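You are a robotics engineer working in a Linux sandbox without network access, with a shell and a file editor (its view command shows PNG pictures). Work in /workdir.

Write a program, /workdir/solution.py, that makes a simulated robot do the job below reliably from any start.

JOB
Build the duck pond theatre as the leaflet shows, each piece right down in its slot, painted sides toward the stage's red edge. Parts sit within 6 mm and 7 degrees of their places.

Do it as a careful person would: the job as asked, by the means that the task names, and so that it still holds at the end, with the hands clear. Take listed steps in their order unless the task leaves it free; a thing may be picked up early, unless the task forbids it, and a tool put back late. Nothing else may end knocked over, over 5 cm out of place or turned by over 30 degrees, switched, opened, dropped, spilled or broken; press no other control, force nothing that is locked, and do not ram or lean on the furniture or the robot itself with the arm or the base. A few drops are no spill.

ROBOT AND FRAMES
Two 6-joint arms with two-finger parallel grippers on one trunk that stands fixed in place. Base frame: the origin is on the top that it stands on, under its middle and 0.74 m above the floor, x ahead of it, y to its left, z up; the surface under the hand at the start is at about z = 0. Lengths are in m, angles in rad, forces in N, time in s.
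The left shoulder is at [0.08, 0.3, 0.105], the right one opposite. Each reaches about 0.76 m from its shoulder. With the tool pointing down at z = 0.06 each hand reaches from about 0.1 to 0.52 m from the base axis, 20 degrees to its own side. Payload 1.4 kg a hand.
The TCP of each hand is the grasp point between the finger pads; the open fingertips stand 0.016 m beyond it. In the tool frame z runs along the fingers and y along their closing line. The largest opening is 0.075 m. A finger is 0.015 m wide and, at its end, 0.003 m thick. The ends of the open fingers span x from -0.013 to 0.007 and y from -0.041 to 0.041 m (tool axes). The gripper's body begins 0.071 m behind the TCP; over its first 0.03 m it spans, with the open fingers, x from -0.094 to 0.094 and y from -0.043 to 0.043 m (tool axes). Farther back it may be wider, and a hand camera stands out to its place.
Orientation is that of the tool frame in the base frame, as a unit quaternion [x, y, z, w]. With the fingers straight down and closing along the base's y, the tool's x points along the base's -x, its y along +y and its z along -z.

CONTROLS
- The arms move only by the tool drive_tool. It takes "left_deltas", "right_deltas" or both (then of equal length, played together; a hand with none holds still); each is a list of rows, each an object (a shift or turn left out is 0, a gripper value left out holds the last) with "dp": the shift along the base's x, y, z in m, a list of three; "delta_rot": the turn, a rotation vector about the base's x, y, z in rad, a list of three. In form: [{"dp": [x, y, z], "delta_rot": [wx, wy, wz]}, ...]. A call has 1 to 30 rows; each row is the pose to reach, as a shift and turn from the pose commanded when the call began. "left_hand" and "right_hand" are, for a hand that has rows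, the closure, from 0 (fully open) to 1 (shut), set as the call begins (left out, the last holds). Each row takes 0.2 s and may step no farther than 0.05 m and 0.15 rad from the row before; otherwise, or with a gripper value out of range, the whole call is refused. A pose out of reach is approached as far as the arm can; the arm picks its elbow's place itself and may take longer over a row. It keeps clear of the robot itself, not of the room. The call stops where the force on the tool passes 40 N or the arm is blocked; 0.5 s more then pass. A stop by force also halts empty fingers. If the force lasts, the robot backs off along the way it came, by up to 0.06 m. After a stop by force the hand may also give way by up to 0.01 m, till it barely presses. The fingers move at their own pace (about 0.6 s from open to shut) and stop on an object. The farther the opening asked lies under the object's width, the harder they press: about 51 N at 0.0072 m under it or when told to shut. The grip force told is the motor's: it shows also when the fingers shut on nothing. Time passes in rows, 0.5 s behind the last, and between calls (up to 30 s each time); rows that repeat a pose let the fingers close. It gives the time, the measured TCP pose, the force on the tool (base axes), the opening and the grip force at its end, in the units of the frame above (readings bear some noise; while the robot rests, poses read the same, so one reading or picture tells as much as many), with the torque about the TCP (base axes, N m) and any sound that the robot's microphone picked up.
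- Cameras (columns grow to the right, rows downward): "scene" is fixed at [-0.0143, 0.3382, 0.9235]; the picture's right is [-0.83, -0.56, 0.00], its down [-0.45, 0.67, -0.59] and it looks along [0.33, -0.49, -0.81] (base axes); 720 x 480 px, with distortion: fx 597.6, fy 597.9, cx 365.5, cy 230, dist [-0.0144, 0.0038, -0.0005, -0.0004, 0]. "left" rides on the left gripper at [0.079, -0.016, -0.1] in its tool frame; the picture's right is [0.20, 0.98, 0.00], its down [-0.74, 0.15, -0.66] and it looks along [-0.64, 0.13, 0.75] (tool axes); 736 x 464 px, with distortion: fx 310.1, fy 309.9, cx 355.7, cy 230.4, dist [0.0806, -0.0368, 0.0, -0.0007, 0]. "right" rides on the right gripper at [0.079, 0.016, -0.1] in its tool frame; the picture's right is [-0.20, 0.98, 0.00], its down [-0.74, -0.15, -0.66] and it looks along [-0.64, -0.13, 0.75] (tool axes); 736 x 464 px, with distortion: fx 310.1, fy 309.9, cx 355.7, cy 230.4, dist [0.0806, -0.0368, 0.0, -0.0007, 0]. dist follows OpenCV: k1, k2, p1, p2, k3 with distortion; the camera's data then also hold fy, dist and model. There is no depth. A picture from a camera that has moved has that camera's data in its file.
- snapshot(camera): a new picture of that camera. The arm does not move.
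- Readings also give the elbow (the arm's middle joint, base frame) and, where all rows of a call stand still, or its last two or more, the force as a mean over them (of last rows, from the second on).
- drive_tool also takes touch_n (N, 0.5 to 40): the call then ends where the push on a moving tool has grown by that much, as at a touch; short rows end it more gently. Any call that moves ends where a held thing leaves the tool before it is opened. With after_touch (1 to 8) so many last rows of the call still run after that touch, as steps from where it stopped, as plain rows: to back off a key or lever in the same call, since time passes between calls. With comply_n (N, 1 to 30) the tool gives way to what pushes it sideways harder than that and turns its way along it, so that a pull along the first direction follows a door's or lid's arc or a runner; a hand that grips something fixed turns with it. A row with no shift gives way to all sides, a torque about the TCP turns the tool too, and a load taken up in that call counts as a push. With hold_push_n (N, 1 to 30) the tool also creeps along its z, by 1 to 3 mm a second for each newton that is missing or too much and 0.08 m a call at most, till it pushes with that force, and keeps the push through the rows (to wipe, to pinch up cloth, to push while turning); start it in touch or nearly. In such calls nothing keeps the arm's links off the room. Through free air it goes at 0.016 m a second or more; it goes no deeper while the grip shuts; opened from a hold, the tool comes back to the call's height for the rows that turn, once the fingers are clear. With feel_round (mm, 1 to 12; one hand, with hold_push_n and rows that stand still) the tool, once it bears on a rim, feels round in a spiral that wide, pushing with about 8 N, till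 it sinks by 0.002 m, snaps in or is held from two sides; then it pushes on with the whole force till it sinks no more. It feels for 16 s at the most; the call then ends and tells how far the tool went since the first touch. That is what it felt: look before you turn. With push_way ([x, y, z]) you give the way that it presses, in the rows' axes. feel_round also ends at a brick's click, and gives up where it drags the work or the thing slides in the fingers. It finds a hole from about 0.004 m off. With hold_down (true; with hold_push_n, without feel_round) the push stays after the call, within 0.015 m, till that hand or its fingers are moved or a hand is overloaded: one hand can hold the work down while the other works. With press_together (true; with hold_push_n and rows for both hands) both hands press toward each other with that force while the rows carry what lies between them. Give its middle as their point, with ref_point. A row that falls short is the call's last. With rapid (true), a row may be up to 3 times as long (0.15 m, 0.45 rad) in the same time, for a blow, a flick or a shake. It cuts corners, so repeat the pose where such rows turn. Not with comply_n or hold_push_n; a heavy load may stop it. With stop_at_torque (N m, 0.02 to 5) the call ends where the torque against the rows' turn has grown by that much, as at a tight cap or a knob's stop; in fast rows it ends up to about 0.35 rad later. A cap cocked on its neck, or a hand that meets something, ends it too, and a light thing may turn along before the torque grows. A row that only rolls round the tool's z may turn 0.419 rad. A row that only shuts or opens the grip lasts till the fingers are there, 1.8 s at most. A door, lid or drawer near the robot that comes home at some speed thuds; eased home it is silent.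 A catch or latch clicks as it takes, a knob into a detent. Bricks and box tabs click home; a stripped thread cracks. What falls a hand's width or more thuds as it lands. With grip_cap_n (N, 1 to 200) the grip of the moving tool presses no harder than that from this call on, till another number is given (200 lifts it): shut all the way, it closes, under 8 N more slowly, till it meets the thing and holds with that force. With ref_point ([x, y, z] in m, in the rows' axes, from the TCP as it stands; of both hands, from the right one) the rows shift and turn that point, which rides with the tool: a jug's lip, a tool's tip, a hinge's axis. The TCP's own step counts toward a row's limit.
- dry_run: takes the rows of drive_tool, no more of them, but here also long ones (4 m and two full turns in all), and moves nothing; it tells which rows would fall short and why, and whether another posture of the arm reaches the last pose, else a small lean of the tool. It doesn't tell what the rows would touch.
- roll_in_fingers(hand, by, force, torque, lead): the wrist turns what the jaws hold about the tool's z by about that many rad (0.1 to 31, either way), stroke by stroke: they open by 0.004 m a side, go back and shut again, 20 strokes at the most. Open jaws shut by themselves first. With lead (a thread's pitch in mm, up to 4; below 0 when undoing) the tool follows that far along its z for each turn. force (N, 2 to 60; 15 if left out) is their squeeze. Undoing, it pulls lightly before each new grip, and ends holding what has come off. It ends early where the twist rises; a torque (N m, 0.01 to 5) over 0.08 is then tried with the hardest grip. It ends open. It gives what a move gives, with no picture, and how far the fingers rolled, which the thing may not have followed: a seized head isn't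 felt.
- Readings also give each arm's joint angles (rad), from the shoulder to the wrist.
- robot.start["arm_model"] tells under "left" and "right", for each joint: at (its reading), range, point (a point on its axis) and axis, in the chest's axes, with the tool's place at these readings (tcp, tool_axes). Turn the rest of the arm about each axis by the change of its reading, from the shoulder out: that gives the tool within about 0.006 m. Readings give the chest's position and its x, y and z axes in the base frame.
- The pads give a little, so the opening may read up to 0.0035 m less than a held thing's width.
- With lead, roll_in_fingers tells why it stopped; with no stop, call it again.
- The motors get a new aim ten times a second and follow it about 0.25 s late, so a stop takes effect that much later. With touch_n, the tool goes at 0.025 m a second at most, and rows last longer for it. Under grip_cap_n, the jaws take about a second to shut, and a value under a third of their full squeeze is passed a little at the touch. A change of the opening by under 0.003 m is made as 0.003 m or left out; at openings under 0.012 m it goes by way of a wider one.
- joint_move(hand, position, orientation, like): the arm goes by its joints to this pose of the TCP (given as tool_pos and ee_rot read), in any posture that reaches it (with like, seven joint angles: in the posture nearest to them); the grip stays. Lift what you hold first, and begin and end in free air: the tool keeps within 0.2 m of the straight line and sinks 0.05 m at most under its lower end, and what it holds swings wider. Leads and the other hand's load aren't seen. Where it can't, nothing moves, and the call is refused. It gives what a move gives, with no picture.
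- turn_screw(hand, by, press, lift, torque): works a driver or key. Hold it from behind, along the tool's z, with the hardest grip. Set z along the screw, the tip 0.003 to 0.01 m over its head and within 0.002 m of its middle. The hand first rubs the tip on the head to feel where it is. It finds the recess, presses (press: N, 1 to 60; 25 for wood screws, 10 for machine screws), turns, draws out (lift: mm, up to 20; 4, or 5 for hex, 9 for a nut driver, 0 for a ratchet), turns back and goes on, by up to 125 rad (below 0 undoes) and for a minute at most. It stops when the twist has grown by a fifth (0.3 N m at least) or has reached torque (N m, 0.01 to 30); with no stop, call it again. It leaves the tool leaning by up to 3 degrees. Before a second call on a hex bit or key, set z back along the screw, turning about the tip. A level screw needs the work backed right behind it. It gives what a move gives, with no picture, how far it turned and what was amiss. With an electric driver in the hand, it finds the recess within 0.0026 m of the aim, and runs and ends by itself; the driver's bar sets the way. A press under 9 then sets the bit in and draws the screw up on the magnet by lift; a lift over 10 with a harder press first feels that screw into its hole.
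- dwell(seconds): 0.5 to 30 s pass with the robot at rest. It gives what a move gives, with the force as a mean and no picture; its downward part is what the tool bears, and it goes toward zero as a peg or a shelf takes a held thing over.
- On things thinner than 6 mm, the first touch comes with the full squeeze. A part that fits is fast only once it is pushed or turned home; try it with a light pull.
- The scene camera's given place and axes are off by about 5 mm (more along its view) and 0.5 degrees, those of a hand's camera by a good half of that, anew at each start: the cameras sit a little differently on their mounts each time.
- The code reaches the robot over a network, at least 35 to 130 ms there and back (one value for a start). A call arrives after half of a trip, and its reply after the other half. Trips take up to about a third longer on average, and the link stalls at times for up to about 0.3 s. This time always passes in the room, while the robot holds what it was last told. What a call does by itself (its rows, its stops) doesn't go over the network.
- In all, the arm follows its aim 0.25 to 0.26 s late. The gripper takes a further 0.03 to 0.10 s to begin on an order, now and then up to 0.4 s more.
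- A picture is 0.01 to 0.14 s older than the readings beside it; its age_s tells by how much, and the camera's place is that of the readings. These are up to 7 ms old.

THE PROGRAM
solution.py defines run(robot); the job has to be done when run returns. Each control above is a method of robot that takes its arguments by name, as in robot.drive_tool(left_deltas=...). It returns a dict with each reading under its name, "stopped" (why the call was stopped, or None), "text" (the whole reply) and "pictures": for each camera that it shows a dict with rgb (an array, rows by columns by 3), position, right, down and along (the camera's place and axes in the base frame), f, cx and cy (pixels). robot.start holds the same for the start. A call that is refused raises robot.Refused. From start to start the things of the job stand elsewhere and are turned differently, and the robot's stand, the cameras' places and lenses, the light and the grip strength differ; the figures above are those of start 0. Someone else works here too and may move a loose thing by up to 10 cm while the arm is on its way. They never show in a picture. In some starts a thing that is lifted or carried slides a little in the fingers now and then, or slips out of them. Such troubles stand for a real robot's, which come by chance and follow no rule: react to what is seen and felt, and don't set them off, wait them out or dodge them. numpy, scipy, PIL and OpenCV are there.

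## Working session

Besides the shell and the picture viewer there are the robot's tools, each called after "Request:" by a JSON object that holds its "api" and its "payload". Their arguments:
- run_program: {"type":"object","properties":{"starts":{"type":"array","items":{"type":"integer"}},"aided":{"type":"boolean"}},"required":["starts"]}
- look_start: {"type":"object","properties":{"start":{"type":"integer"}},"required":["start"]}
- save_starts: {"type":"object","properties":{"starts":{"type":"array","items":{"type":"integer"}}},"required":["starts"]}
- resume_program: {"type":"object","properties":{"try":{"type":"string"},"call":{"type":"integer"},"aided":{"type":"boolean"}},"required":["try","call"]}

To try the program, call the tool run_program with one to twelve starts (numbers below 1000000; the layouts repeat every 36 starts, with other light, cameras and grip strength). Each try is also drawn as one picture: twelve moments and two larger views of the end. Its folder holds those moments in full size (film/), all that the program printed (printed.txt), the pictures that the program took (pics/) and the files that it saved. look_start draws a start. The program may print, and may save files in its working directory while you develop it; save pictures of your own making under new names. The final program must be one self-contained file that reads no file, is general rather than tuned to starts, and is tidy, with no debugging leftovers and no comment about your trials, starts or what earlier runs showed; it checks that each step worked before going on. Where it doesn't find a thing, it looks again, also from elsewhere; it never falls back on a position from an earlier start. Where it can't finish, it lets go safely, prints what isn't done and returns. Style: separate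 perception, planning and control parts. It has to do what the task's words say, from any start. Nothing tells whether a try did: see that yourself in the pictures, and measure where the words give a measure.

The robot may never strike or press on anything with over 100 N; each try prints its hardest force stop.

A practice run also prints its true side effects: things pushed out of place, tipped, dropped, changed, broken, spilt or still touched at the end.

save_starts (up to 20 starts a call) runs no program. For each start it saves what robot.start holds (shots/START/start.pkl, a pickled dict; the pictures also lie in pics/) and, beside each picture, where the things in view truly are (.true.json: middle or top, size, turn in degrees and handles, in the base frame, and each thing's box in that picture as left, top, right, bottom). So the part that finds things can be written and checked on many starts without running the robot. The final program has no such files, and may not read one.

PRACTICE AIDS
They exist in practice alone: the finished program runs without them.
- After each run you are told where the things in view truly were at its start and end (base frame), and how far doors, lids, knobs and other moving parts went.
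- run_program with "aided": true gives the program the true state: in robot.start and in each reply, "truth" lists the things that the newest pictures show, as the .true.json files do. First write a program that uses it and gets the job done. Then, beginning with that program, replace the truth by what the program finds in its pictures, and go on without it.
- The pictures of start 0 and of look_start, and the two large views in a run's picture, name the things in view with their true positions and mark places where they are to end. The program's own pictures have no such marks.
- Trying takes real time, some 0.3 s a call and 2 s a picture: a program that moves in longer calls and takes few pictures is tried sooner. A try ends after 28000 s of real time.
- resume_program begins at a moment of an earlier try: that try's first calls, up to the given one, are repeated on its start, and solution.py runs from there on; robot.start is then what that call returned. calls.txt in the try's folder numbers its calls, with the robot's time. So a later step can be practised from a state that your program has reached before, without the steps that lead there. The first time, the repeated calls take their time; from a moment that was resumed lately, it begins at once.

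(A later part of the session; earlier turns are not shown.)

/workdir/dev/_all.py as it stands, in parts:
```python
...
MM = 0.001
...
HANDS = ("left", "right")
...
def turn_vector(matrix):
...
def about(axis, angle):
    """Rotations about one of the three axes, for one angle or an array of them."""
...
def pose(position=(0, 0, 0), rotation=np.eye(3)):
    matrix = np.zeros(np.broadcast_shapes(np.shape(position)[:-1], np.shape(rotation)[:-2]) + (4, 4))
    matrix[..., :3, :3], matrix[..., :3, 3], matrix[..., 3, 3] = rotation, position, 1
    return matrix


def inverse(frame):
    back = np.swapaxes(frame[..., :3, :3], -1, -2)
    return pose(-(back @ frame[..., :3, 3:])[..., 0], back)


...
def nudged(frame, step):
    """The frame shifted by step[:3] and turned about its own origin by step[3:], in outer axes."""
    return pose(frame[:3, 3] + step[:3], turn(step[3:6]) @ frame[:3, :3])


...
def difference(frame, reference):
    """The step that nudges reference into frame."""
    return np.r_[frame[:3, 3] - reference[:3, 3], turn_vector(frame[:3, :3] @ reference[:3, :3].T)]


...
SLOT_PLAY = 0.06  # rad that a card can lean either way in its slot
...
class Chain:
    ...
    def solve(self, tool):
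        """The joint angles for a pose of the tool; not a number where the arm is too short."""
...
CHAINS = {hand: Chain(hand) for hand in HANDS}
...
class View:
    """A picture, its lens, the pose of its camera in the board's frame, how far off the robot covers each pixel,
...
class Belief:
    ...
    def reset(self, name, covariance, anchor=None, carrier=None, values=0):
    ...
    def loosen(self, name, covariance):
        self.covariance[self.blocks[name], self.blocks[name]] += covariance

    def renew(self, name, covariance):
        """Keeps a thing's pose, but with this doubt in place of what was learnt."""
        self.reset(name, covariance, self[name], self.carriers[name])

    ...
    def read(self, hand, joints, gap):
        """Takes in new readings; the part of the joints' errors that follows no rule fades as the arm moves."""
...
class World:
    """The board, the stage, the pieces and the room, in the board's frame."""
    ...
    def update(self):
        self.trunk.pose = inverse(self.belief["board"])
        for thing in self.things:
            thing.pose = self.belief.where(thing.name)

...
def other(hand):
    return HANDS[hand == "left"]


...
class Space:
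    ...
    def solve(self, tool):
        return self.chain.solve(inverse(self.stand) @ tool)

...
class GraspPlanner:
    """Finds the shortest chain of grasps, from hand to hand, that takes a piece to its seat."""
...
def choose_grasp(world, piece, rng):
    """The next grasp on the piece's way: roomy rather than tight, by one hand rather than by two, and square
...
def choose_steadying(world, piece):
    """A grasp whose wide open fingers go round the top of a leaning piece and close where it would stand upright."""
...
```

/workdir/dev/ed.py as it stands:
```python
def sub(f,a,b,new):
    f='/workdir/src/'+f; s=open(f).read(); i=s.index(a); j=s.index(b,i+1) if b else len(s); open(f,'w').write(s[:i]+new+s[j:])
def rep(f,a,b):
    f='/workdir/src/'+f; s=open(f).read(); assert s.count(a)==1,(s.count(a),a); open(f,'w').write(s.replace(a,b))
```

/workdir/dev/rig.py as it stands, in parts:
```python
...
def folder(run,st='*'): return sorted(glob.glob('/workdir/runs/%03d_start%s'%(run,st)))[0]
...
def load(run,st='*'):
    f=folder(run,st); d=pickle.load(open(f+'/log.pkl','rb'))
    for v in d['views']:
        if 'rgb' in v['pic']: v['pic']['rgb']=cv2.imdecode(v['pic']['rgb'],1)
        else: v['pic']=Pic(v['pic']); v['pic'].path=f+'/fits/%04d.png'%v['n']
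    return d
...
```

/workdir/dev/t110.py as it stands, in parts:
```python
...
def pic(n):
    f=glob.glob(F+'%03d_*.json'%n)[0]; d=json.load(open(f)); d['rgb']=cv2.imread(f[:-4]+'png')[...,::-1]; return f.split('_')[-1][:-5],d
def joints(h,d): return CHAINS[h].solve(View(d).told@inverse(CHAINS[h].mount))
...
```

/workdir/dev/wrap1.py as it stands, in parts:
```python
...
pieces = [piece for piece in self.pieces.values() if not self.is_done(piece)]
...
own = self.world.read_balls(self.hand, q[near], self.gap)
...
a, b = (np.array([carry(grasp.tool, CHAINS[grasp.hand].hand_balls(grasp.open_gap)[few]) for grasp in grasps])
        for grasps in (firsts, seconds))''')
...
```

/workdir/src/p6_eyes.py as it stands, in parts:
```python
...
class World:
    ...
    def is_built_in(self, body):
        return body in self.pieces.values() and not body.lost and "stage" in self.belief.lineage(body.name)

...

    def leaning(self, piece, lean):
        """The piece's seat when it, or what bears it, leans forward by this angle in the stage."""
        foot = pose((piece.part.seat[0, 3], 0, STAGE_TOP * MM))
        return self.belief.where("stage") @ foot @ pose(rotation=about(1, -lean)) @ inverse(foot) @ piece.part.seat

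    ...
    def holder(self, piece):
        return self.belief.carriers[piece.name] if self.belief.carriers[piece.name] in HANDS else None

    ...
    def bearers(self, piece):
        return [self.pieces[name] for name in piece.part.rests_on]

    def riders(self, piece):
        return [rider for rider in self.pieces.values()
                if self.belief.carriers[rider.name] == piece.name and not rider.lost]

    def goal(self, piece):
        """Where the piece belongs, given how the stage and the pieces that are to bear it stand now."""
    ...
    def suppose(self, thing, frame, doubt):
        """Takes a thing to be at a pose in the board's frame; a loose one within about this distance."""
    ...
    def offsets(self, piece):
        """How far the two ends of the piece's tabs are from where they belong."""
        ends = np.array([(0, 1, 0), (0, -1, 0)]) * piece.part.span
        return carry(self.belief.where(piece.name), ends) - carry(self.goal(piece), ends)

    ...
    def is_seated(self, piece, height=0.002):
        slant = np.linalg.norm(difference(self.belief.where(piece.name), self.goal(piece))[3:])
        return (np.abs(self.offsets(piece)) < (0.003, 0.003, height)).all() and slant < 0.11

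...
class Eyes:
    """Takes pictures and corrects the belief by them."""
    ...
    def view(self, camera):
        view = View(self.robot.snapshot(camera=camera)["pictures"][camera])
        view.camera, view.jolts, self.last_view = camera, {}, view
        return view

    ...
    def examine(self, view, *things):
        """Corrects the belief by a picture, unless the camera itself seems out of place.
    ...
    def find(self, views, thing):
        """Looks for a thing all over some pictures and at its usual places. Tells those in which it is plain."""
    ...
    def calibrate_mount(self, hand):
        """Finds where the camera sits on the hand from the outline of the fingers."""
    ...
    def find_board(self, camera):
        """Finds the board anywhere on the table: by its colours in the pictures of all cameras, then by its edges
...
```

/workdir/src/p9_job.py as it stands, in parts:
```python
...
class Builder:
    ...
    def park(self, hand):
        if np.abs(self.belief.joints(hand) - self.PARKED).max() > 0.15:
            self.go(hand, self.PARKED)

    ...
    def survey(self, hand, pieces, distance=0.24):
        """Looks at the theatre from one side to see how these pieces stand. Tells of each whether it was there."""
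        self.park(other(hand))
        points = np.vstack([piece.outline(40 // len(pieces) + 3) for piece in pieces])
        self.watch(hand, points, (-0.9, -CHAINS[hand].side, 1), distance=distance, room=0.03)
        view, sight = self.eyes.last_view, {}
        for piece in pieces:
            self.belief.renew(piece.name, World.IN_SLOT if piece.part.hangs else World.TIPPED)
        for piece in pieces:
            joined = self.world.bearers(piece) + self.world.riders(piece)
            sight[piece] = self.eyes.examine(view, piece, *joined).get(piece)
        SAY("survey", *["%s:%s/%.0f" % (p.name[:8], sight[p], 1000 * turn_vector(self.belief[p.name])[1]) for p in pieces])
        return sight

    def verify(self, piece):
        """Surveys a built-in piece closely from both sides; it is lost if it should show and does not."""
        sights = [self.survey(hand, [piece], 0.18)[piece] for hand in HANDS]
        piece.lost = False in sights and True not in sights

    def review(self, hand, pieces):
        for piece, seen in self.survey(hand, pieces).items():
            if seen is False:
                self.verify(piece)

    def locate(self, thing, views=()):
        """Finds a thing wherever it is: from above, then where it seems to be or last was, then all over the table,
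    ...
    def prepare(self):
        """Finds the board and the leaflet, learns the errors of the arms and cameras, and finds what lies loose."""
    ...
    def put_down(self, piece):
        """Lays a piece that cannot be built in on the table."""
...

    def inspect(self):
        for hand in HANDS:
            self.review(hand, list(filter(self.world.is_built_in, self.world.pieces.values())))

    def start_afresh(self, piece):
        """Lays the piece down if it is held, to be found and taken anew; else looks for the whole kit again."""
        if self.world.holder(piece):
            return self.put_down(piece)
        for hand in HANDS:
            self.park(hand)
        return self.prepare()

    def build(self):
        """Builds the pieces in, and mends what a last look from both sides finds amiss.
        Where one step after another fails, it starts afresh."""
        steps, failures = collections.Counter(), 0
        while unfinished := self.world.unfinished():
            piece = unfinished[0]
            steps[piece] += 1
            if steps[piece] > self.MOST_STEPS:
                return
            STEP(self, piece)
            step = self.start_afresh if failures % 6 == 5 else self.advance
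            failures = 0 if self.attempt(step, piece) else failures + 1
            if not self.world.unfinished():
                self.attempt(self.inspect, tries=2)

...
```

View /workdir/pics/a.png

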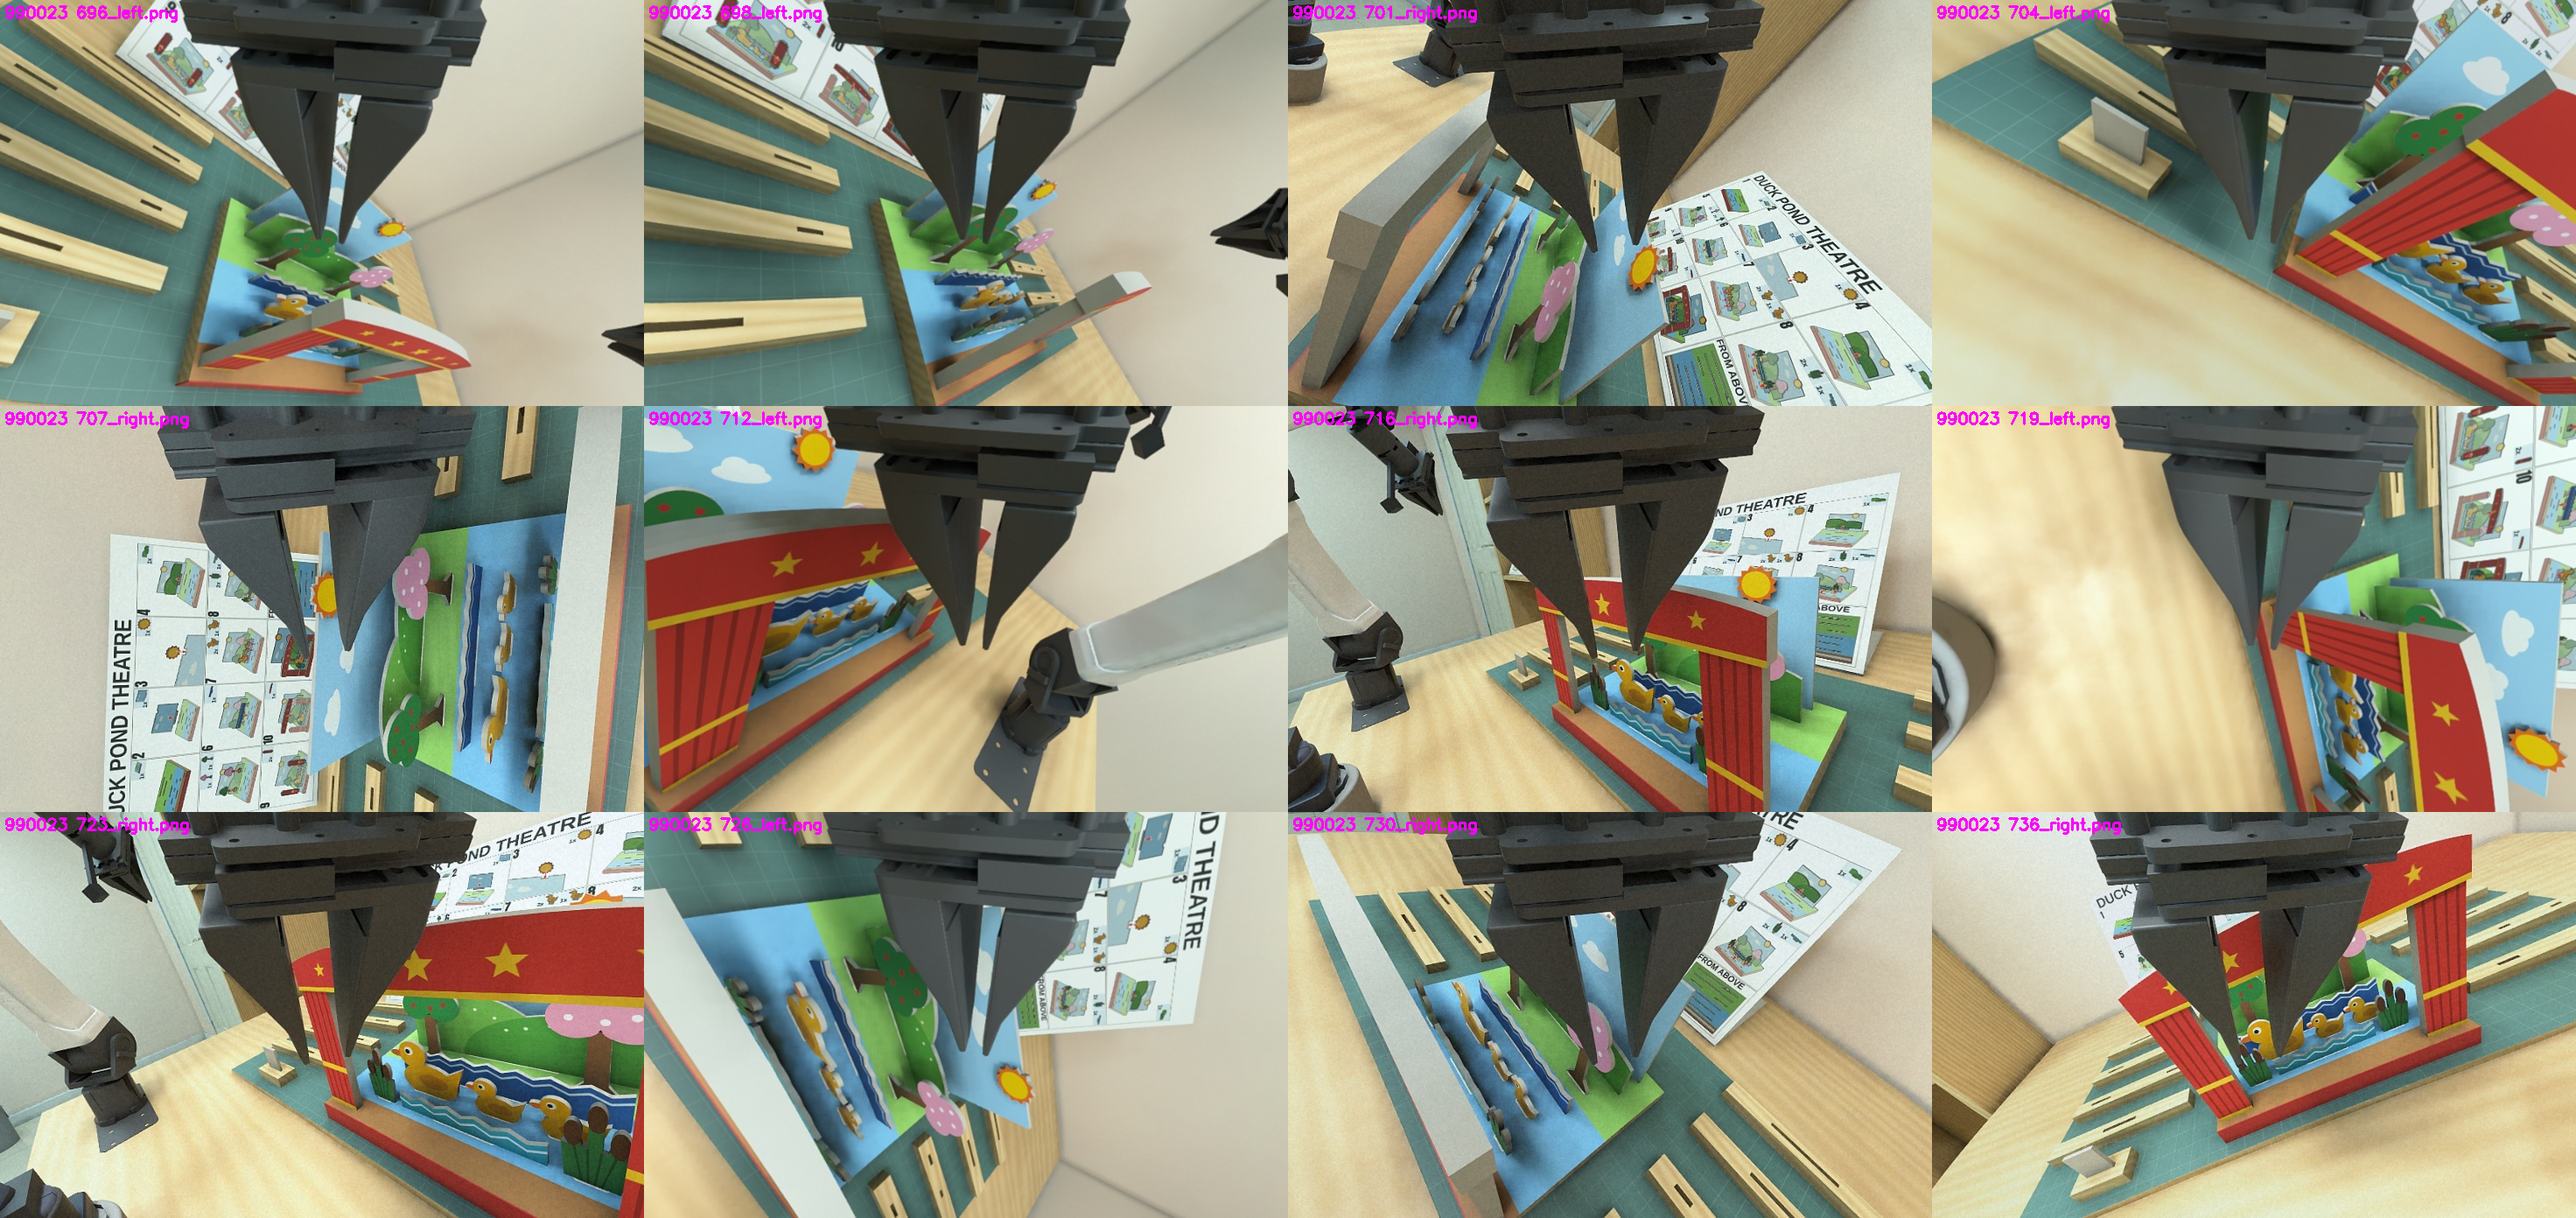

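```bash
cd /workdir; cat dev/t102.py | head -30; cat > dev/t111.py <<'E'
import sys; sys.path.insert(0,'/workdir/dev')
import lib
from lib import *
import rig
lib.SAY=lambda *a:None
class R: start=None
def mk(run,st,n):
    w=World(); d=pickle.load(open(rig.folder(run,st)+'/state/%04d.pkl'%n,'rb')); w.belief.__dict__.update(d['belief'])
    for p in w.things: p.lost=d['lost'][p.name]
    w.update(); return w
for st,n in ((990028,164),(954028,109),(990007,117)):
  for lean in (0,-0.064):
    w=mk(36,st,n); b=w.belief; sky=w.pieces['sky']; sun=w.pieces['sun']
    b.reset('sky',World.TIPPED,sky.part.seat@pose(rotation=about(1,lean)),'stage'); w.update()
    t=time.time(); g=choose_grasp(w,sun,np.random.default_rng(0))
    P=GraspPlanner(w,sun,np.random.default_rng(0),0.0005,0.8*SLOT_PLAY)
    print(st,lean,g and g.hand,'%.1f'%(time.time()-t),{h:(np.isfinite(P.station(h,P.faces,at_seat=False).marks).sum(),np.isfinite(P.goals[h].marks).sum()) for h in HANDS},choose_steadying(w,sky) is not None)
E
python3 dev/t111.py
```

```text
"""scene pictures late in dev runs, with the belief's board falsely shifted"""
import sys; sys.path.insert(0,'/workdir/dev')
import lib,rig
from lib import *
lib.SAY=lambda *a:None; lib.REPORT=lambda *a:None
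rng=np.random.default_rng(0)
class R:
    def snapshot(s,camera): return {'pictures':{camera:s.p}}
for f in sorted(glob.glob('/workdir/runs/032*')+glob.glob('/workdir/runs/029*')):
    run,st=int(f.split('/')[-1][:3]),f.split('start')[-1]; d=rig.load(run,st)
    vs=[v for v in d['views'] if v['camera']=='scene']; v=vs[-1]
    if v['n']<20 and rng.random()<0.4: continue
    ns=[int(x[-8:-4]) for x in glob.glob(f+'/state/*')]; cp=max([n for n in ns if n<v['n']] or [min(ns)]); out=[]
    for size,counter in ((0,0),(4,0),(8,0),(13,0),(25,0),(8,1),(13,1)):
        w=World(); s=pickle.load(open(f+'/state/%04d.pkl'%cp,'rb')); b=w.belief; b.__dict__.update(s['belief'])
        for p in w.things: p.lost=s['lost'][p.name]
        r=R(); e=Eyes(r,w)
        for h in HANDS: b.read(h,v['readings'][h],v['gaps'][h])
        where=lambda: np.array([carry(b.stand(h),[(0.3,-0.15,0),(0.4,-0.45,0),(0.4,0.1,0)]) for h in HANDS]); t0=where(); a=rng.uniform(0,6.28)
        st0=b['stage']; shift=size*MM*np.array([0.3*np.cos(a),np.sign(np.sin(a)),0,0,0,0.5*rng.normal()])
        b.anchors['board']=nudged(b.anchors['board'],shift)
        if counter: b.anchors['stage']=nudged(b.anchors['stage'],-shift)
        r.p=dict(v['pic']); r.p['rgb']=v['pic']['rgb']; view=e.follow_board()
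        out.append('%s %.1f/%.1f'%(''.join(k.name[0] for k in view.jolts),np.linalg.norm(where()-t0,axis=2).max()*1000,np.linalg.norm(difference(b['stage'],st0)[:2])*1000))
    print(st,v['n'],v['sup'][0][0]//1,out)
990028 0 None 0.5 {'left': (np.int64(0), np.int64(0)), 'right': (np.int64(0), np.int64(173))} True
990028 -0.064 None 0.5 {'left': (np.int64(0), np.int64(0)), 'right': (np.int64(0), np.int64(180))} True
954028 0 None 0.5 {'left': (np.int64(0), np.int64(0)), 'right': (np.int64(0), np.int64(163))} True
954028 -0.064 None 0.5 {'left': (np.int64(0), np.int64(0)), 'right': (np.int64(0), np.int64(169))} True
990007 0 None 0.6 {'left': (np.int64(0), np.int64(0)), 'right': (np.int64(0), np.int64(288))} True
990007 -0.064 right 0.4 {'left': (np.int64(0), np.int64(0)), 'right': (np.int64(19), np.int64(286))} True
```

```bash
cd /workdir; cp -r src dev/src_v13; python3 - <<'E'
import sys; sys.path.insert(0,'dev')
from ed import *
rep('src/p6_eyes.py','''    def leaning(self, piece, lean):
''','''    def doubt_lean(self, piece):
        """Forgets how a built-in piece leans. One that hangs leans as its bearer does."""
        if piece.part.hangs:
            self.belief.reset(piece.name, self.IN_SLOT, pose(self.belief[piece.name][:3, 3]), piece.part.carrier)
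        else:
            self.belief.renew(piece.name, self.TIPPED)

    def leaning(self, piece, lean):
''')
rep('src/p9_job.py','''            self.belief.renew(piece.name, World.IN_SLOT if piece.part.hangs else World.TIPPED)
''','''            self.world.doubt_lean(piece)
''')
rep('src/p9_job.py','''        """Surveys a built-in piece closely from both sides; it is lost if it should show and does not."""
        sights = [self.survey(hand, [piece], 0.18)[piece] for hand in HANDS]
        piece.lost = False in sights and True not in sights
''','''        """Surveys a built-in piece closely from both sides; it is lost if it should show and does not.
        One picture may mislead, so a piece that seems out of its seat is sought anew."""
        sights = [self.survey(hand, [piece], 0.18)[piece] for hand in HANDS]
        piece.lost = False in sights and True not in sights
        if not piece.lost and not self.world.is_seated(piece):
            self.locate(piece)
''')
E
cat dev/ed.py; cat > dev/t112.py <<'E'
"""offline: does find() bring a falsely placed built-in piece back to its seat?"""
import sys; sys.path.insert(0,'/workdir/dev')
import lib
from lib import *
lib.SAY=lambda *a:None; lib.REPORT=lambda *a:None
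case=sys.argv[1]
F='/workdir/runs/035_start%s/pics/'%case
def pic(n):
    f=glob.glob(F+'%03d_*.json'%n)[0]; d=json.load(open(f)); d['rgb']=cv2.imread(f[:-4]+'png')[...,::-1]; return f.split('_')[-1][:-5],d
def joints(h,d): return CHAINS[h].solve(View(d).told@inverse(CHAINS[h].mount))
class R:
    def snapshot(s,camera): return {'pictures':{camera:s.p[camera]}}
r=R(); w=World(); b=w.belief; e=Eyes(r,w)
def js(n): return json.load(open(F+n+'.json'))|{'rgb':cv2.imread(F+n+'.png')[...,::-1]}
r.p={c:js('000_'+c) for c in ('scene','left','right')}
for h in HANDS: b.read(h,joints(h,r.p[h]),0.075)
e.find_board('scene')
for h in HANDS: e.calibrate_mount(h)
nums=sorted(int(os.path.basename(f).split('_')[0]) for f in glob.glob(F+'*.json'))
first,last,name,inn={'990028':(139,186,'sun',2),'990023':(696,731,'short wave',15)}[case]
w.pieces['arch'].lost=inn<15; P=w.pieces[name]; views=[]
for n in [k for k in nums if 8<k<45 or first<=k<last]:
    c,d=pic(n); r.p[c]=d
    if c!='scene': b.read(other(c),Builder.PARKED,0.014); b.read(c,joints(c,d),0.014 if n<45 or c=='left' else 0.023)
    if n==first:
        b.loosen('stage',4*World.BRUSHED)
        for p in list(w.pieces.values())[:inn]:
            b.reset(p.name,World.TIPPED,inverse(w.pieces['sky'].part.seat)@p.part.seat if p.part.hangs else p.part.seat,p.part.carrier)
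        w.update()
    v=e.view(c); s=e.examine(v)
    if n>=first:
        views.append(v)
        for p in list(w.pieces.values())[:inn]:
            if n<first+7 or p is P:
                w.doubt_lean(p); s=e.examine(v,p,*w.bearers(p)+w.riders(p))
                if p is P or not w.is_seated(p): print(n,p.name,s.get(p),[k.name for k in v.jolts],np.round(w.offsets(p).ravel()*1000,1),np.round(difference(p.pose,w.goal(p))[3:],3),w.is_seated(p))
rng=np.random.default_rng(0)
for k in range(len(views)-1):
    step=np.array([0,0,0,0.04,-0.06,0]) if name=='sun' else np.array([0,0,rng.choice([-0.005,0.003,0.005]),0,0,0])
    w.suppose(P,nudged(w.goal(P)@pose(rotation=about(1,-0.064*(name=='sun'))),step),0.002); t=time.time()
    plain=e.find(views[k:k+2],P)
    print(k,len(plain),P.lost,w.is_built_in(P),np.round(w.offsets(P).ravel()*1000,1),np.round(difference(P.pose,w.goal(P))[3:],3),'%.1f s'%(time.time()-t))
E
(timeout 500 python3 dev/t112.py 990028 > /tmp/a.txt 2>&1 & timeout 500 python3 dev/t112.py 990023 > /tmp/b.txt 2>&1; wait); cat /tmp/a.txt /tmp/b.txt
```

```text
def sub(f,a,b,new):
    f='/workdir/src/'+f; s=open(f).read(); i=s.index(a); j=s.index(b,i+1) if b else len(s); open(f,'w').write(s[:i]+new+s[j:])
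def rep(f,a,b):
    f='/workdir/src/'+f; s=open(f).read(); assert s.count(a)==1,(s.count(a),a); open(f,'w').write(s.replace(a,b))
Traceback (most recent call last):
  File "/workdir/dev/t112.py", line 35, in <module>
    w.doubt_lean(p); s=e.examine(v,p,*w.bearers(p)+w.riders(p))
    ^^^^^^^^^^^^
AttributeError: 'World' object has no attribute 'doubt_lean'
Traceback (most recent call last):
  File "/workdir/dev/t112.py", line 35, in <module>
    w.doubt_lean(p); s=e.examine(v,p,*w.bearers(p)+w.riders(p))
    ^^^^^^^^^^^^
AttributeError: 'World' object has no attribute 'doubt_lean'Traceback (most recent call last):
  File "<stdin>", line 3, in <module>
  File "/workdir/dev/ed.py", line 4, in rep
    f='/workdir/src/'+f; s=open(f).read(); assert s.count(a)==1,(s.count(a),a); open(f,'w').write(s.replace(a,b))
                           ~~~~^^^
FileNotFoundError: [Errno 2] No such file or directory: '/workdir/src/src/p6_eyes.py'
```

```bash
cd /workdir; python3 - <<'E'
import sys; sys.path.insert(0,'dev')
from ed import *
rep('p6_eyes.py','''    def leaning(self, piece, lean):
''','''    def doubt_lean(self, piece):
        """Forgets how a built-in piece leans. One that hangs leans as its bearer does."""
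        if piece.part.hangs:
            self.belief.reset(piece.name, self.IN_SLOT, pose(self.belief[piece.name][:3, 3]), piece.part.carrier)
        else:
            self.belief.renew(piece.name, self.TIPPED)

    def leaning(self, piece, lean):
''')
rep('p9_job.py','''            self.belief.renew(piece.name, World.IN_SLOT if piece.part.hangs else World.TIPPED)
''','''            self.world.doubt_lean(piece)
''')
rep('p9_job.py','''        """Surveys a built-in piece closely from both sides; it is lost if it should show and does not."""
        sights = [self.survey(hand, [piece], 0.18)[piece] for hand in HANDS]
        piece.lost = False in sights and True not in sights
''','''        """Surveys a built-in piece closely from both sides; it is lost if it should show and does not.
        One picture may mislead, so a piece that seems out of its seat is sought anew."""
        sights = [self.survey(hand, [piece], 0.18)[piece] for hand in HANDS]
        piece.lost = False in sights and True not in sights
        if not piece.lost and not self.world.is_seated(piece):
            self.locate(piece)
''')
E
(timeout 500 python3 dev/t112.py 990028 > /tmp/a.txt 2>&1 & timeout 500 python3 dev/t112.py 990023 > /tmp/b.txt 2>&1; wait); cat /tmp/a.txt /tmp/b.txt
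```

```text
139 sun True [] [-0.1 -0.5 -0.6 -0.1 -0.5 -0.6] [-0.    -0.066  0.   ] True
141 sun True [] [-0.  -1.  -0.2 -0.  -1.  -0.1] [-0.003 -0.077 -0.001] True
146 sun True [] [ 0.1 -1.4 -0.2 -0.  -1.4 -0.1] [-0.003 -0.07  -0.005] True
151 sun True [] [ 0.  -1.1 -0.3 -0.  -1.1 -0.2] [-0.004 -0.068 -0.002] True
156 sun True [] [-0.1 -1.2 -0.3 -0.1 -1.2 -0.3] [-0.002 -0.069  0.   ] True
161 sun True [] [-0.1 -0.9 -0.4 -0.1 -0.9 -0.4] [-0.003 -0.07  -0.002] True
165 sun True [] [-0.1 -0.9 -0.4 -0.1 -0.9 -0.4] [-0.002 -0.069 -0.003] True
170 sun True [] [-0.1 -1.1 -0.3  0.  -1.1 -0.2] [-0.002 -0.066  0.004] True
175 sun True [] [-0.1 -0.7 -0.3 -0.1 -0.7 -0.3] [-0.001 -0.07  -0.002] True
180 sun True [] [-0.1 -1.  -0.3 -0.1 -1.  -0.3] [-0.002 -0.072  0.001] True
184 sun True [] [-0.  -0.9 -0.3 -0.1 -0.9 -0.3] [-0.002 -0.07  -0.004] True
0 2 False True [ 0.4 -1.  -0.9  0.3 -1.  -0.9] [-0.001 -0.068 -0.005] 4.3 s
1 2 False True [ 0.1 -0.8 -0.6  0.1 -0.8 -0.6] [-0.002 -0.069 -0.   ] 4.4 s
2 2 False True [ 0.2 -0.8 -0.6  0.2 -0.8 -0.6] [-0.    -0.069 -0.003] 4.3 s
3 2 False True [ 0.2 -0.7 -0.5  0.2 -0.7 -0.6] [ 0.002 -0.07  -0.001] 4.7 s
4 2 False True [ 0.1 -0.8 -0.6  0.1 -0.8 -0.6] [ 0.    -0.069  0.001] 4.7 s
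5 2 False True [ 0.1 -0.8 -0.5  0.  -0.8 -0.5] [ 0.001 -0.07  -0.001] 4.5 s
6 2 False True [-0.2 -0.9 -0.1 -0.2 -0.9 -0.1] [-0.001 -0.071  0.   ] 4.0 s
7 2 False True [-0.3 -0.8 -0.1 -0.3 -0.8 -0.1] [-0.001 -0.072  0.001] 3.9 s
8 2 False True [-0.3 -0.8 -0.1 -0.3 -0.8 -0.1] [ 0.001 -0.073  0.001] 3.7 s
9 2 False True [-0.2 -0.9 -0.2 -0.2 -0.9 -0.2] [ 0.    -0.072  0.001] 3.4 s
696 short wave True [] [-0.1  0.1 -0.1  0.1  0.1 -0.1] [0.    0.001 0.003] True
698 short wave True [] [-0.1  0.1 -0.   0.1  0.1 -0. ] [-0.    -0.008  0.005] True
701 short wave None [] [-0.1  0.  -0.1  0.1  0.  -0. ] [-0.    -0.01   0.003] True
704 short wave True [] [-0.   0.2  0.1  0.2  0.2  0.1] [ 0.    -0.013  0.006] True
707 short wave None [] [-0.2  0.1 -0.1  0.2  0.1 -0.1] [-0.     0.018  0.007] True
712 short wave True [] [-0.1  0.3 -0.1  0.2  0.3 -0.1] [-0.    -0.008  0.008] True
716 short wave True [] [-0.1  0.3  0.   0.3  0.3  0. ] [-0.    -0.005  0.007] True
719 short wave True [] [-0.   0.3  0.1  0.3  0.3  0.1] [-0.    -0.016  0.007] True
723 short wave True [] [ 0.   0.4 -0.2  0.2  0.4 -0.1] [-0.001 -0.007  0.005] True
726 short wave None [] [-0.3  0.2 -0.2  0.1  0.2 -0.2] [-0.001  0.014  0.008] True
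730 short wave True [] [-0.3  0.3 -0.2 -0.   0.3 -0.2] [-0.001  0.001  0.006] True
0 0 True False [0. 0. 5. 0. 0. 5.] [0. 0. 0.] 5.1 s
1 0 True False [0. 0. 3. 0. 0. 3.] [0. 0. 0.] 4.6 s
2 1 False True [-0.   0.3  0.1  0.2  0.3  0.1] [-0.001 -0.015  0.005] 4.0 s
3 1 False True [-0.1  0.1  0.   0.2  0.1 -0. ] [0.    0.    0.007] 3.8 s
4 1 False True [ 0.7  0.3 -0.7  1.   0.3 -0.6] [-0.001 -0.043  0.008] 3.5 s
5 2 False True [-0.   0.3 -0.2  0.3  0.3 -0.2] [-0.001 -0.008  0.007] 3.3 s
6 2 False True [ 0.   0.2 -0.1  0.3  0.2 -0. ] [-0.001 -0.013  0.006] 3.0 s
7 2 False True [ 0.   0.3 -0.1  0.2  0.3 -0. ] [-0.002 -0.011  0.005] 2.8 s
8 1 False True [-0.2  0.3  0.   0.   0.3  0. ] [-0.     0.005  0.006] 2.4 s
9 1 False False [308.6 -65.5 -27.  312.4 -65.3 -29.6] [ 0.106 -1.264  0.038] 2.2 s
```

```bash
cd /workdir; python3 - <<'E'
import sys; sys.path.insert(0,'dev')
from ed import *
sub('p6_eyes.py','    def doubt_lean(','    def leaning(','''    def doubt_lean(self, piece):
        """Forgets how a built-in piece and its bearers lean. One that hangs leans as its bearer does."""
        for each in (*self.bearers(piece), piece):
            self.belief.renew(each.name, self.TIPPED)
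        if piece.part.hangs:
            self.belief.reset(piece.name, self.IN_SLOT, pose(self.belief[piece.name][:3, 3]), piece.part.carrier)

''')
s=open('dev/t112.py').read()
s=s[:s.index('rng=np.random')]
s=s.replace("views.append(v)","views.append((v,pickle.dumps(b.__dict__)))").replace("if p is P or not w.is_seated(p): print","if 0: print")
s+='''
sky=w.pieces['sky']
cases=[('tilt',(0,0,0,0,-0.05,0),0),('roll',(0,0,0,0.1,0,0),0),('yaw',(0,0,0,0,0,0.1),0),('high',(0,0,0.0025,0,0,0),0),('side',(0,-0.003,0,0,0,0),0),('upright',(-0.0085,0,0,0,0,0),0.064),('half',(-0.004,0,0,0,0,0),0.03)] if name=='sun' else [('z%d'%z,(x*MM,0,z*MM,0,0,0),0) for z,x in((-5,0),(-3,0),(3,0),(5,0),(7,0),(4,-3),(-4,3))]+[('tilt',(0,0,0,0,0.13,0),0),('roll',(0,0,0,0.09,0,0),0)]
end=pickle.loads(views[-1][1]); 
for tag,step,lean in cases:
  for new in (0,1):
    b.__dict__.update(pickle.loads(views[-1][1])); own={name:nudged(b[name],np.array(step,float)),'sky':b['sky']@pose(rotation=about(1,lean))}; out=''
    for v,st in views[2:10]:
        b.__dict__.update(pickle.loads(st))
        for k in own: b.reset(k,World.IN_SLOT/16,own[k],b.carriers[k])
        w.update()
        w.doubt_lean(P) if new else b.renew(name,World.IN_SLOT if P.part.hangs else World.TIPPED)
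        sight=e.examine(v,P,*w.bearers(P)).get(P); own={k:b[k] for k in own}
        out+=' %s%s'%(str(sight)[0],'+' if w.is_seated(P) else '-')
    print(tag,'new' if new else 'old',out,np.round(w.offsets(P).ravel()*1000,1),np.round(difference(P.pose,w.goal(P))[3:],3),flush=True)
'''
open('dev/t113.py','w').write(s)
E
(timeout 500 python3 dev/t113.py 990028 > /tmp/a.txt 2>&1 & timeout 500 python3 dev/t113.py 990023 > /tmp/b.txt 2>&1; wait); cat /tmp/a.txt /tmp/b.txt
```

```text
tilt old  T+ T+ T+ T+ T+ T+ T+ T+ [-0.2 -0.6 -0.3 -0.2 -0.6 -0.3] [-0.001 -0.071  0.001]
tilt new  T+ T+ T+ T+ T+ T+ T+ T+ [-0.2 -0.8 -0.3 -0.2 -0.8 -0.3] [-0.003 -0.07  -0.001]
roll old  T+ T+ T+ T+ T+ T+ T+ T+ [-0.1 -0.7 -0.4 -0.1 -0.7 -0.4] [ 0.001 -0.07   0.002]
roll new  T+ T+ T+ T+ T+ T+ T+ T+ [-0.2 -0.8 -0.4 -0.2 -0.8 -0.3] [-0.003 -0.07  -0.001]
yaw old  T+ T+ T+ T+ T+ T+ T+ T+ [-0.  -0.8 -0.5  0.  -0.8 -0.5] [ 0.001 -0.069  0.002]
yaw new  T+ T+ T+ T+ T+ T+ T+ T+ [-0.2 -0.8 -0.4 -0.2 -0.8 -0.3] [-0.003 -0.07  -0.001]
high old  T+ T+ T+ T+ T+ T+ T+ T+ [-0.8 -0.3  0.1 -0.7 -0.3  0.2] [-0.001 -0.075  0.001]
high new  T+ T+ T+ T+ T+ T+ T+ T+ [-0.8 -0.5  0.1 -0.8 -0.5  0.2] [-0.003 -0.073 -0.001]
side old  T+ T+ T+ T+ T+ T+ T+ T+ [-0.2 -0.7 -0.3 -0.2 -0.7 -0.3] [-0.001 -0.071  0.   ]
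side new  T+ T+ T+ T+ T+ T+ T+ T+ [-0.2 -0.8 -0.3 -0.2 -0.8 -0.3] [-0.003 -0.07  -0.001]
upright old  T- T- N- T- T- T- T- T- [-8.1  0.2  1.  -8.1  0.2  1.1] [-0.003 -0.081  0.001]
upright new  T- T+ T+ T+ T+ T+ T+ T+ [-0.5 -0.6 -0.1 -0.5 -0.6 -0.1] [-0.003 -0.072 -0.001]
half old  T- T- T+ T+ T+ T+ T+ T+ [-0.6 -0.3  0.1 -0.5 -0.3  0.1] [ 0.002 -0.073  0.002]
half new  T- T- T+ T+ T+ T+ T+ T+ [-1.1 -0.4  0.3 -1.2 -0.4  0.4] [-0.003 -0.074 -0.001]
z-5 old  N- T+ N+ T+ T+ T+ T+ N+ [-0.3  0.3 -0.2  0.1  0.3 -0.2] [0.    0.015 0.008]
z-5 new  N- T+ N+ T+ T+ T+ T+ N+ [-0.3  0.3 -0.2  0.1  0.3 -0.2] [0.    0.014 0.008]
z-3 old  N- T+ T+ T+ T+ T+ T+ N+ [-0.2  0.  -0.4 -0.   0.   0.2] [-0.013  0.019  0.003]
z-3 new  N- T+ T+ T+ T+ T+ T+ T+ [-0.   0.2 -0.4  0.3  0.2 -0.1] [-0.008  0.017  0.007]
z3 old  T- T+ F+ T+ T+ T+ T+ T+ [-0.5  0.4  0.3 -0.1  0.4  0.3] [-0.     0.016  0.008]
z3 new  T- T+ F+ T+ T+ T+ T+ T+ [-0.5  0.4  0.3 -0.1  0.4  0.3] [-0.     0.017  0.008]
z5 old  T- T+ N+ T+ T+ T+ T+ N+ [-0.3  0.3 -0.1  0.1  0.3 -0.1] [0.001 0.013 0.008]
z5 new  T- T+ N+ T+ T+ T+ T+ N+ [-0.3  0.3 -0.1  0.1  0.3 -0.1] [0.001 0.013 0.008]
z7 old  T- T+ N+ T+ T+ T+ T+ T+ [-0.3  0.3 -0.   0.1  0.3 -0.1] [0.001 0.015 0.008]
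z7 new  T- T+ N+ T+ T+ T+ T+ N+ [-0.3  0.3 -0.1  0.1  0.3 -0.1] [0.001 0.013 0.008]
z4 old  T+ T+ F+ T+ T+ T+ T+ T+ [-0.6  0.1  0.5 -0.3  0.1  1.1] [-0.012  0.02   0.006]
z4 new  T+ T+ F+ T+ T+ T+ T+ T+ [-0.6  0.3  0.6 -0.2  0.3  0.8] [-0.006  0.02   0.007]
z-4 old  F- T+ F+ T- T+ T+ T+ F+ [ 1.9  0.5 -1.2  2.1  0.5 -0.9] [-0.005 -0.08   0.003]
z-4 new  F- T+ F+ T- T+ T+ T+ F+ [ 1.9  0.5 -1.2  2.1  0.5 -0.9] [-0.005 -0.081  0.003]
tilt old  F- T+ N+ T+ T+ T+ T+ N+ [-0.3  0.2 -0.2  0.1  0.2 -0.1] [-0.001  0.014  0.008]
tilt new  F- T+ N+ T+ T+ T+ T+ N+ [-0.3  0.2 -0.2  0.1  0.2 -0.1] [-0.001  0.015  0.008]
roll old  T- T+ N+ T+ T+ T+ T+ N+ [-0.3  0.3 -0.   0.1  0.3 -0.1] [0.002 0.014 0.009]
roll new  T- T+ N+ T+ T+ T+ T+ N+ [-0.3  0.3 -0.   0.1  0.3 -0.2] [0.003 0.013 0.009]
```

```bash
cd /workdir; python3 - <<'E'
import sys; sys.path.insert(0,'dev')
from ed import *
sub('p6_eyes.py','    def doubt_lean(','    def leaning(','''    def doubt_lean(self, piece):
        """Forgets how a built-in piece and its bearers lean. One that hangs can only lie flat on its bearer."""
        for each in (*self.bearers(piece), piece):
            self.belief.renew(each.name, self.TIPPED)
        if piece.part.hangs:
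            flat = pose(self.belief[piece.name][:3, 3] * (0, 1, 1))
            self.belief.reset(piece.name, self.IN_SLOT, flat, piece.part.carrier)

''')
sub('p9_job.py','    def inspect(','    def build(','''    def inspect(self):
        for hand in HANDS:
            if pieces := list(filter(self.world.is_built_in, self.world.pieces.values())):
                self.review(hand, pieces)

    def start_afresh(self, piece):
        """Lays the piece down if it is held, to be found and taken anew; else looks at the whole kit again."""
        if self.world.holder(piece):
            return self.put_down(piece)
        for hand in HANDS:
            self.park(hand)
        self.prepare()
        return self.inspect()

''')
s=open('dev/t113.py').read()
s=s[:s.index("sky=w.pieces['sky']\ncases")]
s+='''
sky=w.pieces['sky']
for lean in (0.064,0.12,0.03):
  for rider in (1,0):
    out=''
    for v,st in views:
      for rep in range(2):
        b.__dict__.update(pickle.loads(views[-1][1])); own={name:b[name],'sky':b['sky']@pose(rotation=about(1,lean))}
        b.__dict__.update(pickle.loads(st))
        for k in own: b.reset(k,World.IN_SLOT/16,own[k],b.carriers[k])
        w.update(); w.doubt_lean(P)
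        sight=e.examine(v,*[P,sky][1-rider:])
        out+=' %s%s%d/%.0f'%(str(sight.get(P))[0],str(sight.get(sky))[0],-1000*turn_vector(b['sky'])[1],1000*b['sun'][0,3])
    print(lean,rider,out,flush=True)
'''
open('dev/t114.py','w').write(s)
E
(timeout 500 python3 dev/t113.py 990028 > /tmp/a.txt 2>&1 & timeout 500 python3 dev/t114.py 990028 > /tmp/b.txt 2>&1; wait); grep new /tmp/a.txt; cat /tmp/b.txt
```

```text
tilt new  T+ T+ T+ T+ T+ T+ T+ T+ [-0.  -0.9 -0.4 -0.  -0.9 -0.4] [-0.003 -0.069 -0.001]
roll new  T+ T+ T+ T+ T+ T+ T+ T+ [ 0.  -0.9 -0.4 -0.  -0.9 -0.4] [-0.003 -0.069 -0.001]
yaw new  T+ T+ T+ T+ T+ T+ T+ T+ [ 0.  -0.9 -0.5 -0.  -0.9 -0.4] [-0.003 -0.069 -0.001]
high new  T+ T+ T+ T+ T+ T+ T+ T+ [-0.1 -0.8 -0.3 -0.1 -0.8 -0.2] [-0.003 -0.07  -0.001]
side new  T+ T+ T+ T+ T+ T+ T+ T+ [-0.  -0.9 -0.4 -0.  -0.9 -0.4] [-0.002 -0.069 -0.001]
upright new  T+ T+ T+ T+ T+ T+ T+ T+ [ 0.  -0.9 -0.5 -0.  -0.9 -0.4] [-0.003 -0.069 -0.001]
half new  T+ T+ T+ T+ T+ T+ T+ T+ [ 0.  -0.9 -0.5 -0.  -0.9 -0.4] [-0.003 -0.069 -0.002]
0.064 1  TT62/-0 TT62/-0 TT69/-0 TT69/-0 TT62/-0 TT62/-0 TT63/-0 TT63/-0 TT63/-0 TT62/-0 TT65/-0 TT65/-0 TT66/-0 TT66/-0 TT66/0 TT66/0 TT66/-0 TT66/-0 TT63/-0 TT63/-0 TT64/-0 TT64/-0
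0.064 0  NT62/0 NT62/0 NT69/0 NT69/0 NT62/0 NT62/0 NT63/0 NT63/0 NF0/0 NF0/0 NT65/0 NT65/0 NT65/0 NT65/0 NT66/0 NT66/0 NT66/0 NT66/0 NT62/0 NT62/0 NT64/0 NT64/0
0.12 1  TT62/-0 TT62/-0 TT69/-0 TT68/-0 TT62/-0 TT62/-0 TT63/-0 TT63/-0 FF-56/0 FF-56/0 TT65/-0 TT65/-0 TT66/-0 TT66/-0 TT61/-0 TT61/-0 TT66/-0 TT66/-0 TT63/-0 TT63/-0 TT65/-0 TT65/-0
0.12 0  NT62/0 NT62/0 NT69/0 NT69/0 NT62/0 NT62/0 NT62/0 NT62/0 NF-56/0 NF-56/0 NT65/0 NT65/0 NT65/0 NT65/0 NT66/0 NT66/0 NT66/0 NT66/0 NT62/0 NT62/0 NT64/0 NT64/0
0.03 1  TT62/-0 TT62/-0 TT69/-0 TT69/-0 TT62/-0 TT62/-0 TT63/-0 TT63/-0 TT63/-0 TT63/-0 TT65/-0 TT65/-0 TT66/-0 TT66/-0 TT67/0 TT67/0 TT66/-0 TT66/-0 TT63/-0 TT63/-0 TT64/-0 TT64/-0
0.03 0  NT62/0 NT62/0 NT69/0 NT69/0 NT62/0 NT62/0 NT63/0 NT63/0 NT62/0 NT62/0 NT65/0 NT65/0 NT65/0 NT65/0 NT67/0 NT67/0 NT66/0 NT66/0 NT62/0 NT62/0 NT64/0 NT64/0
```

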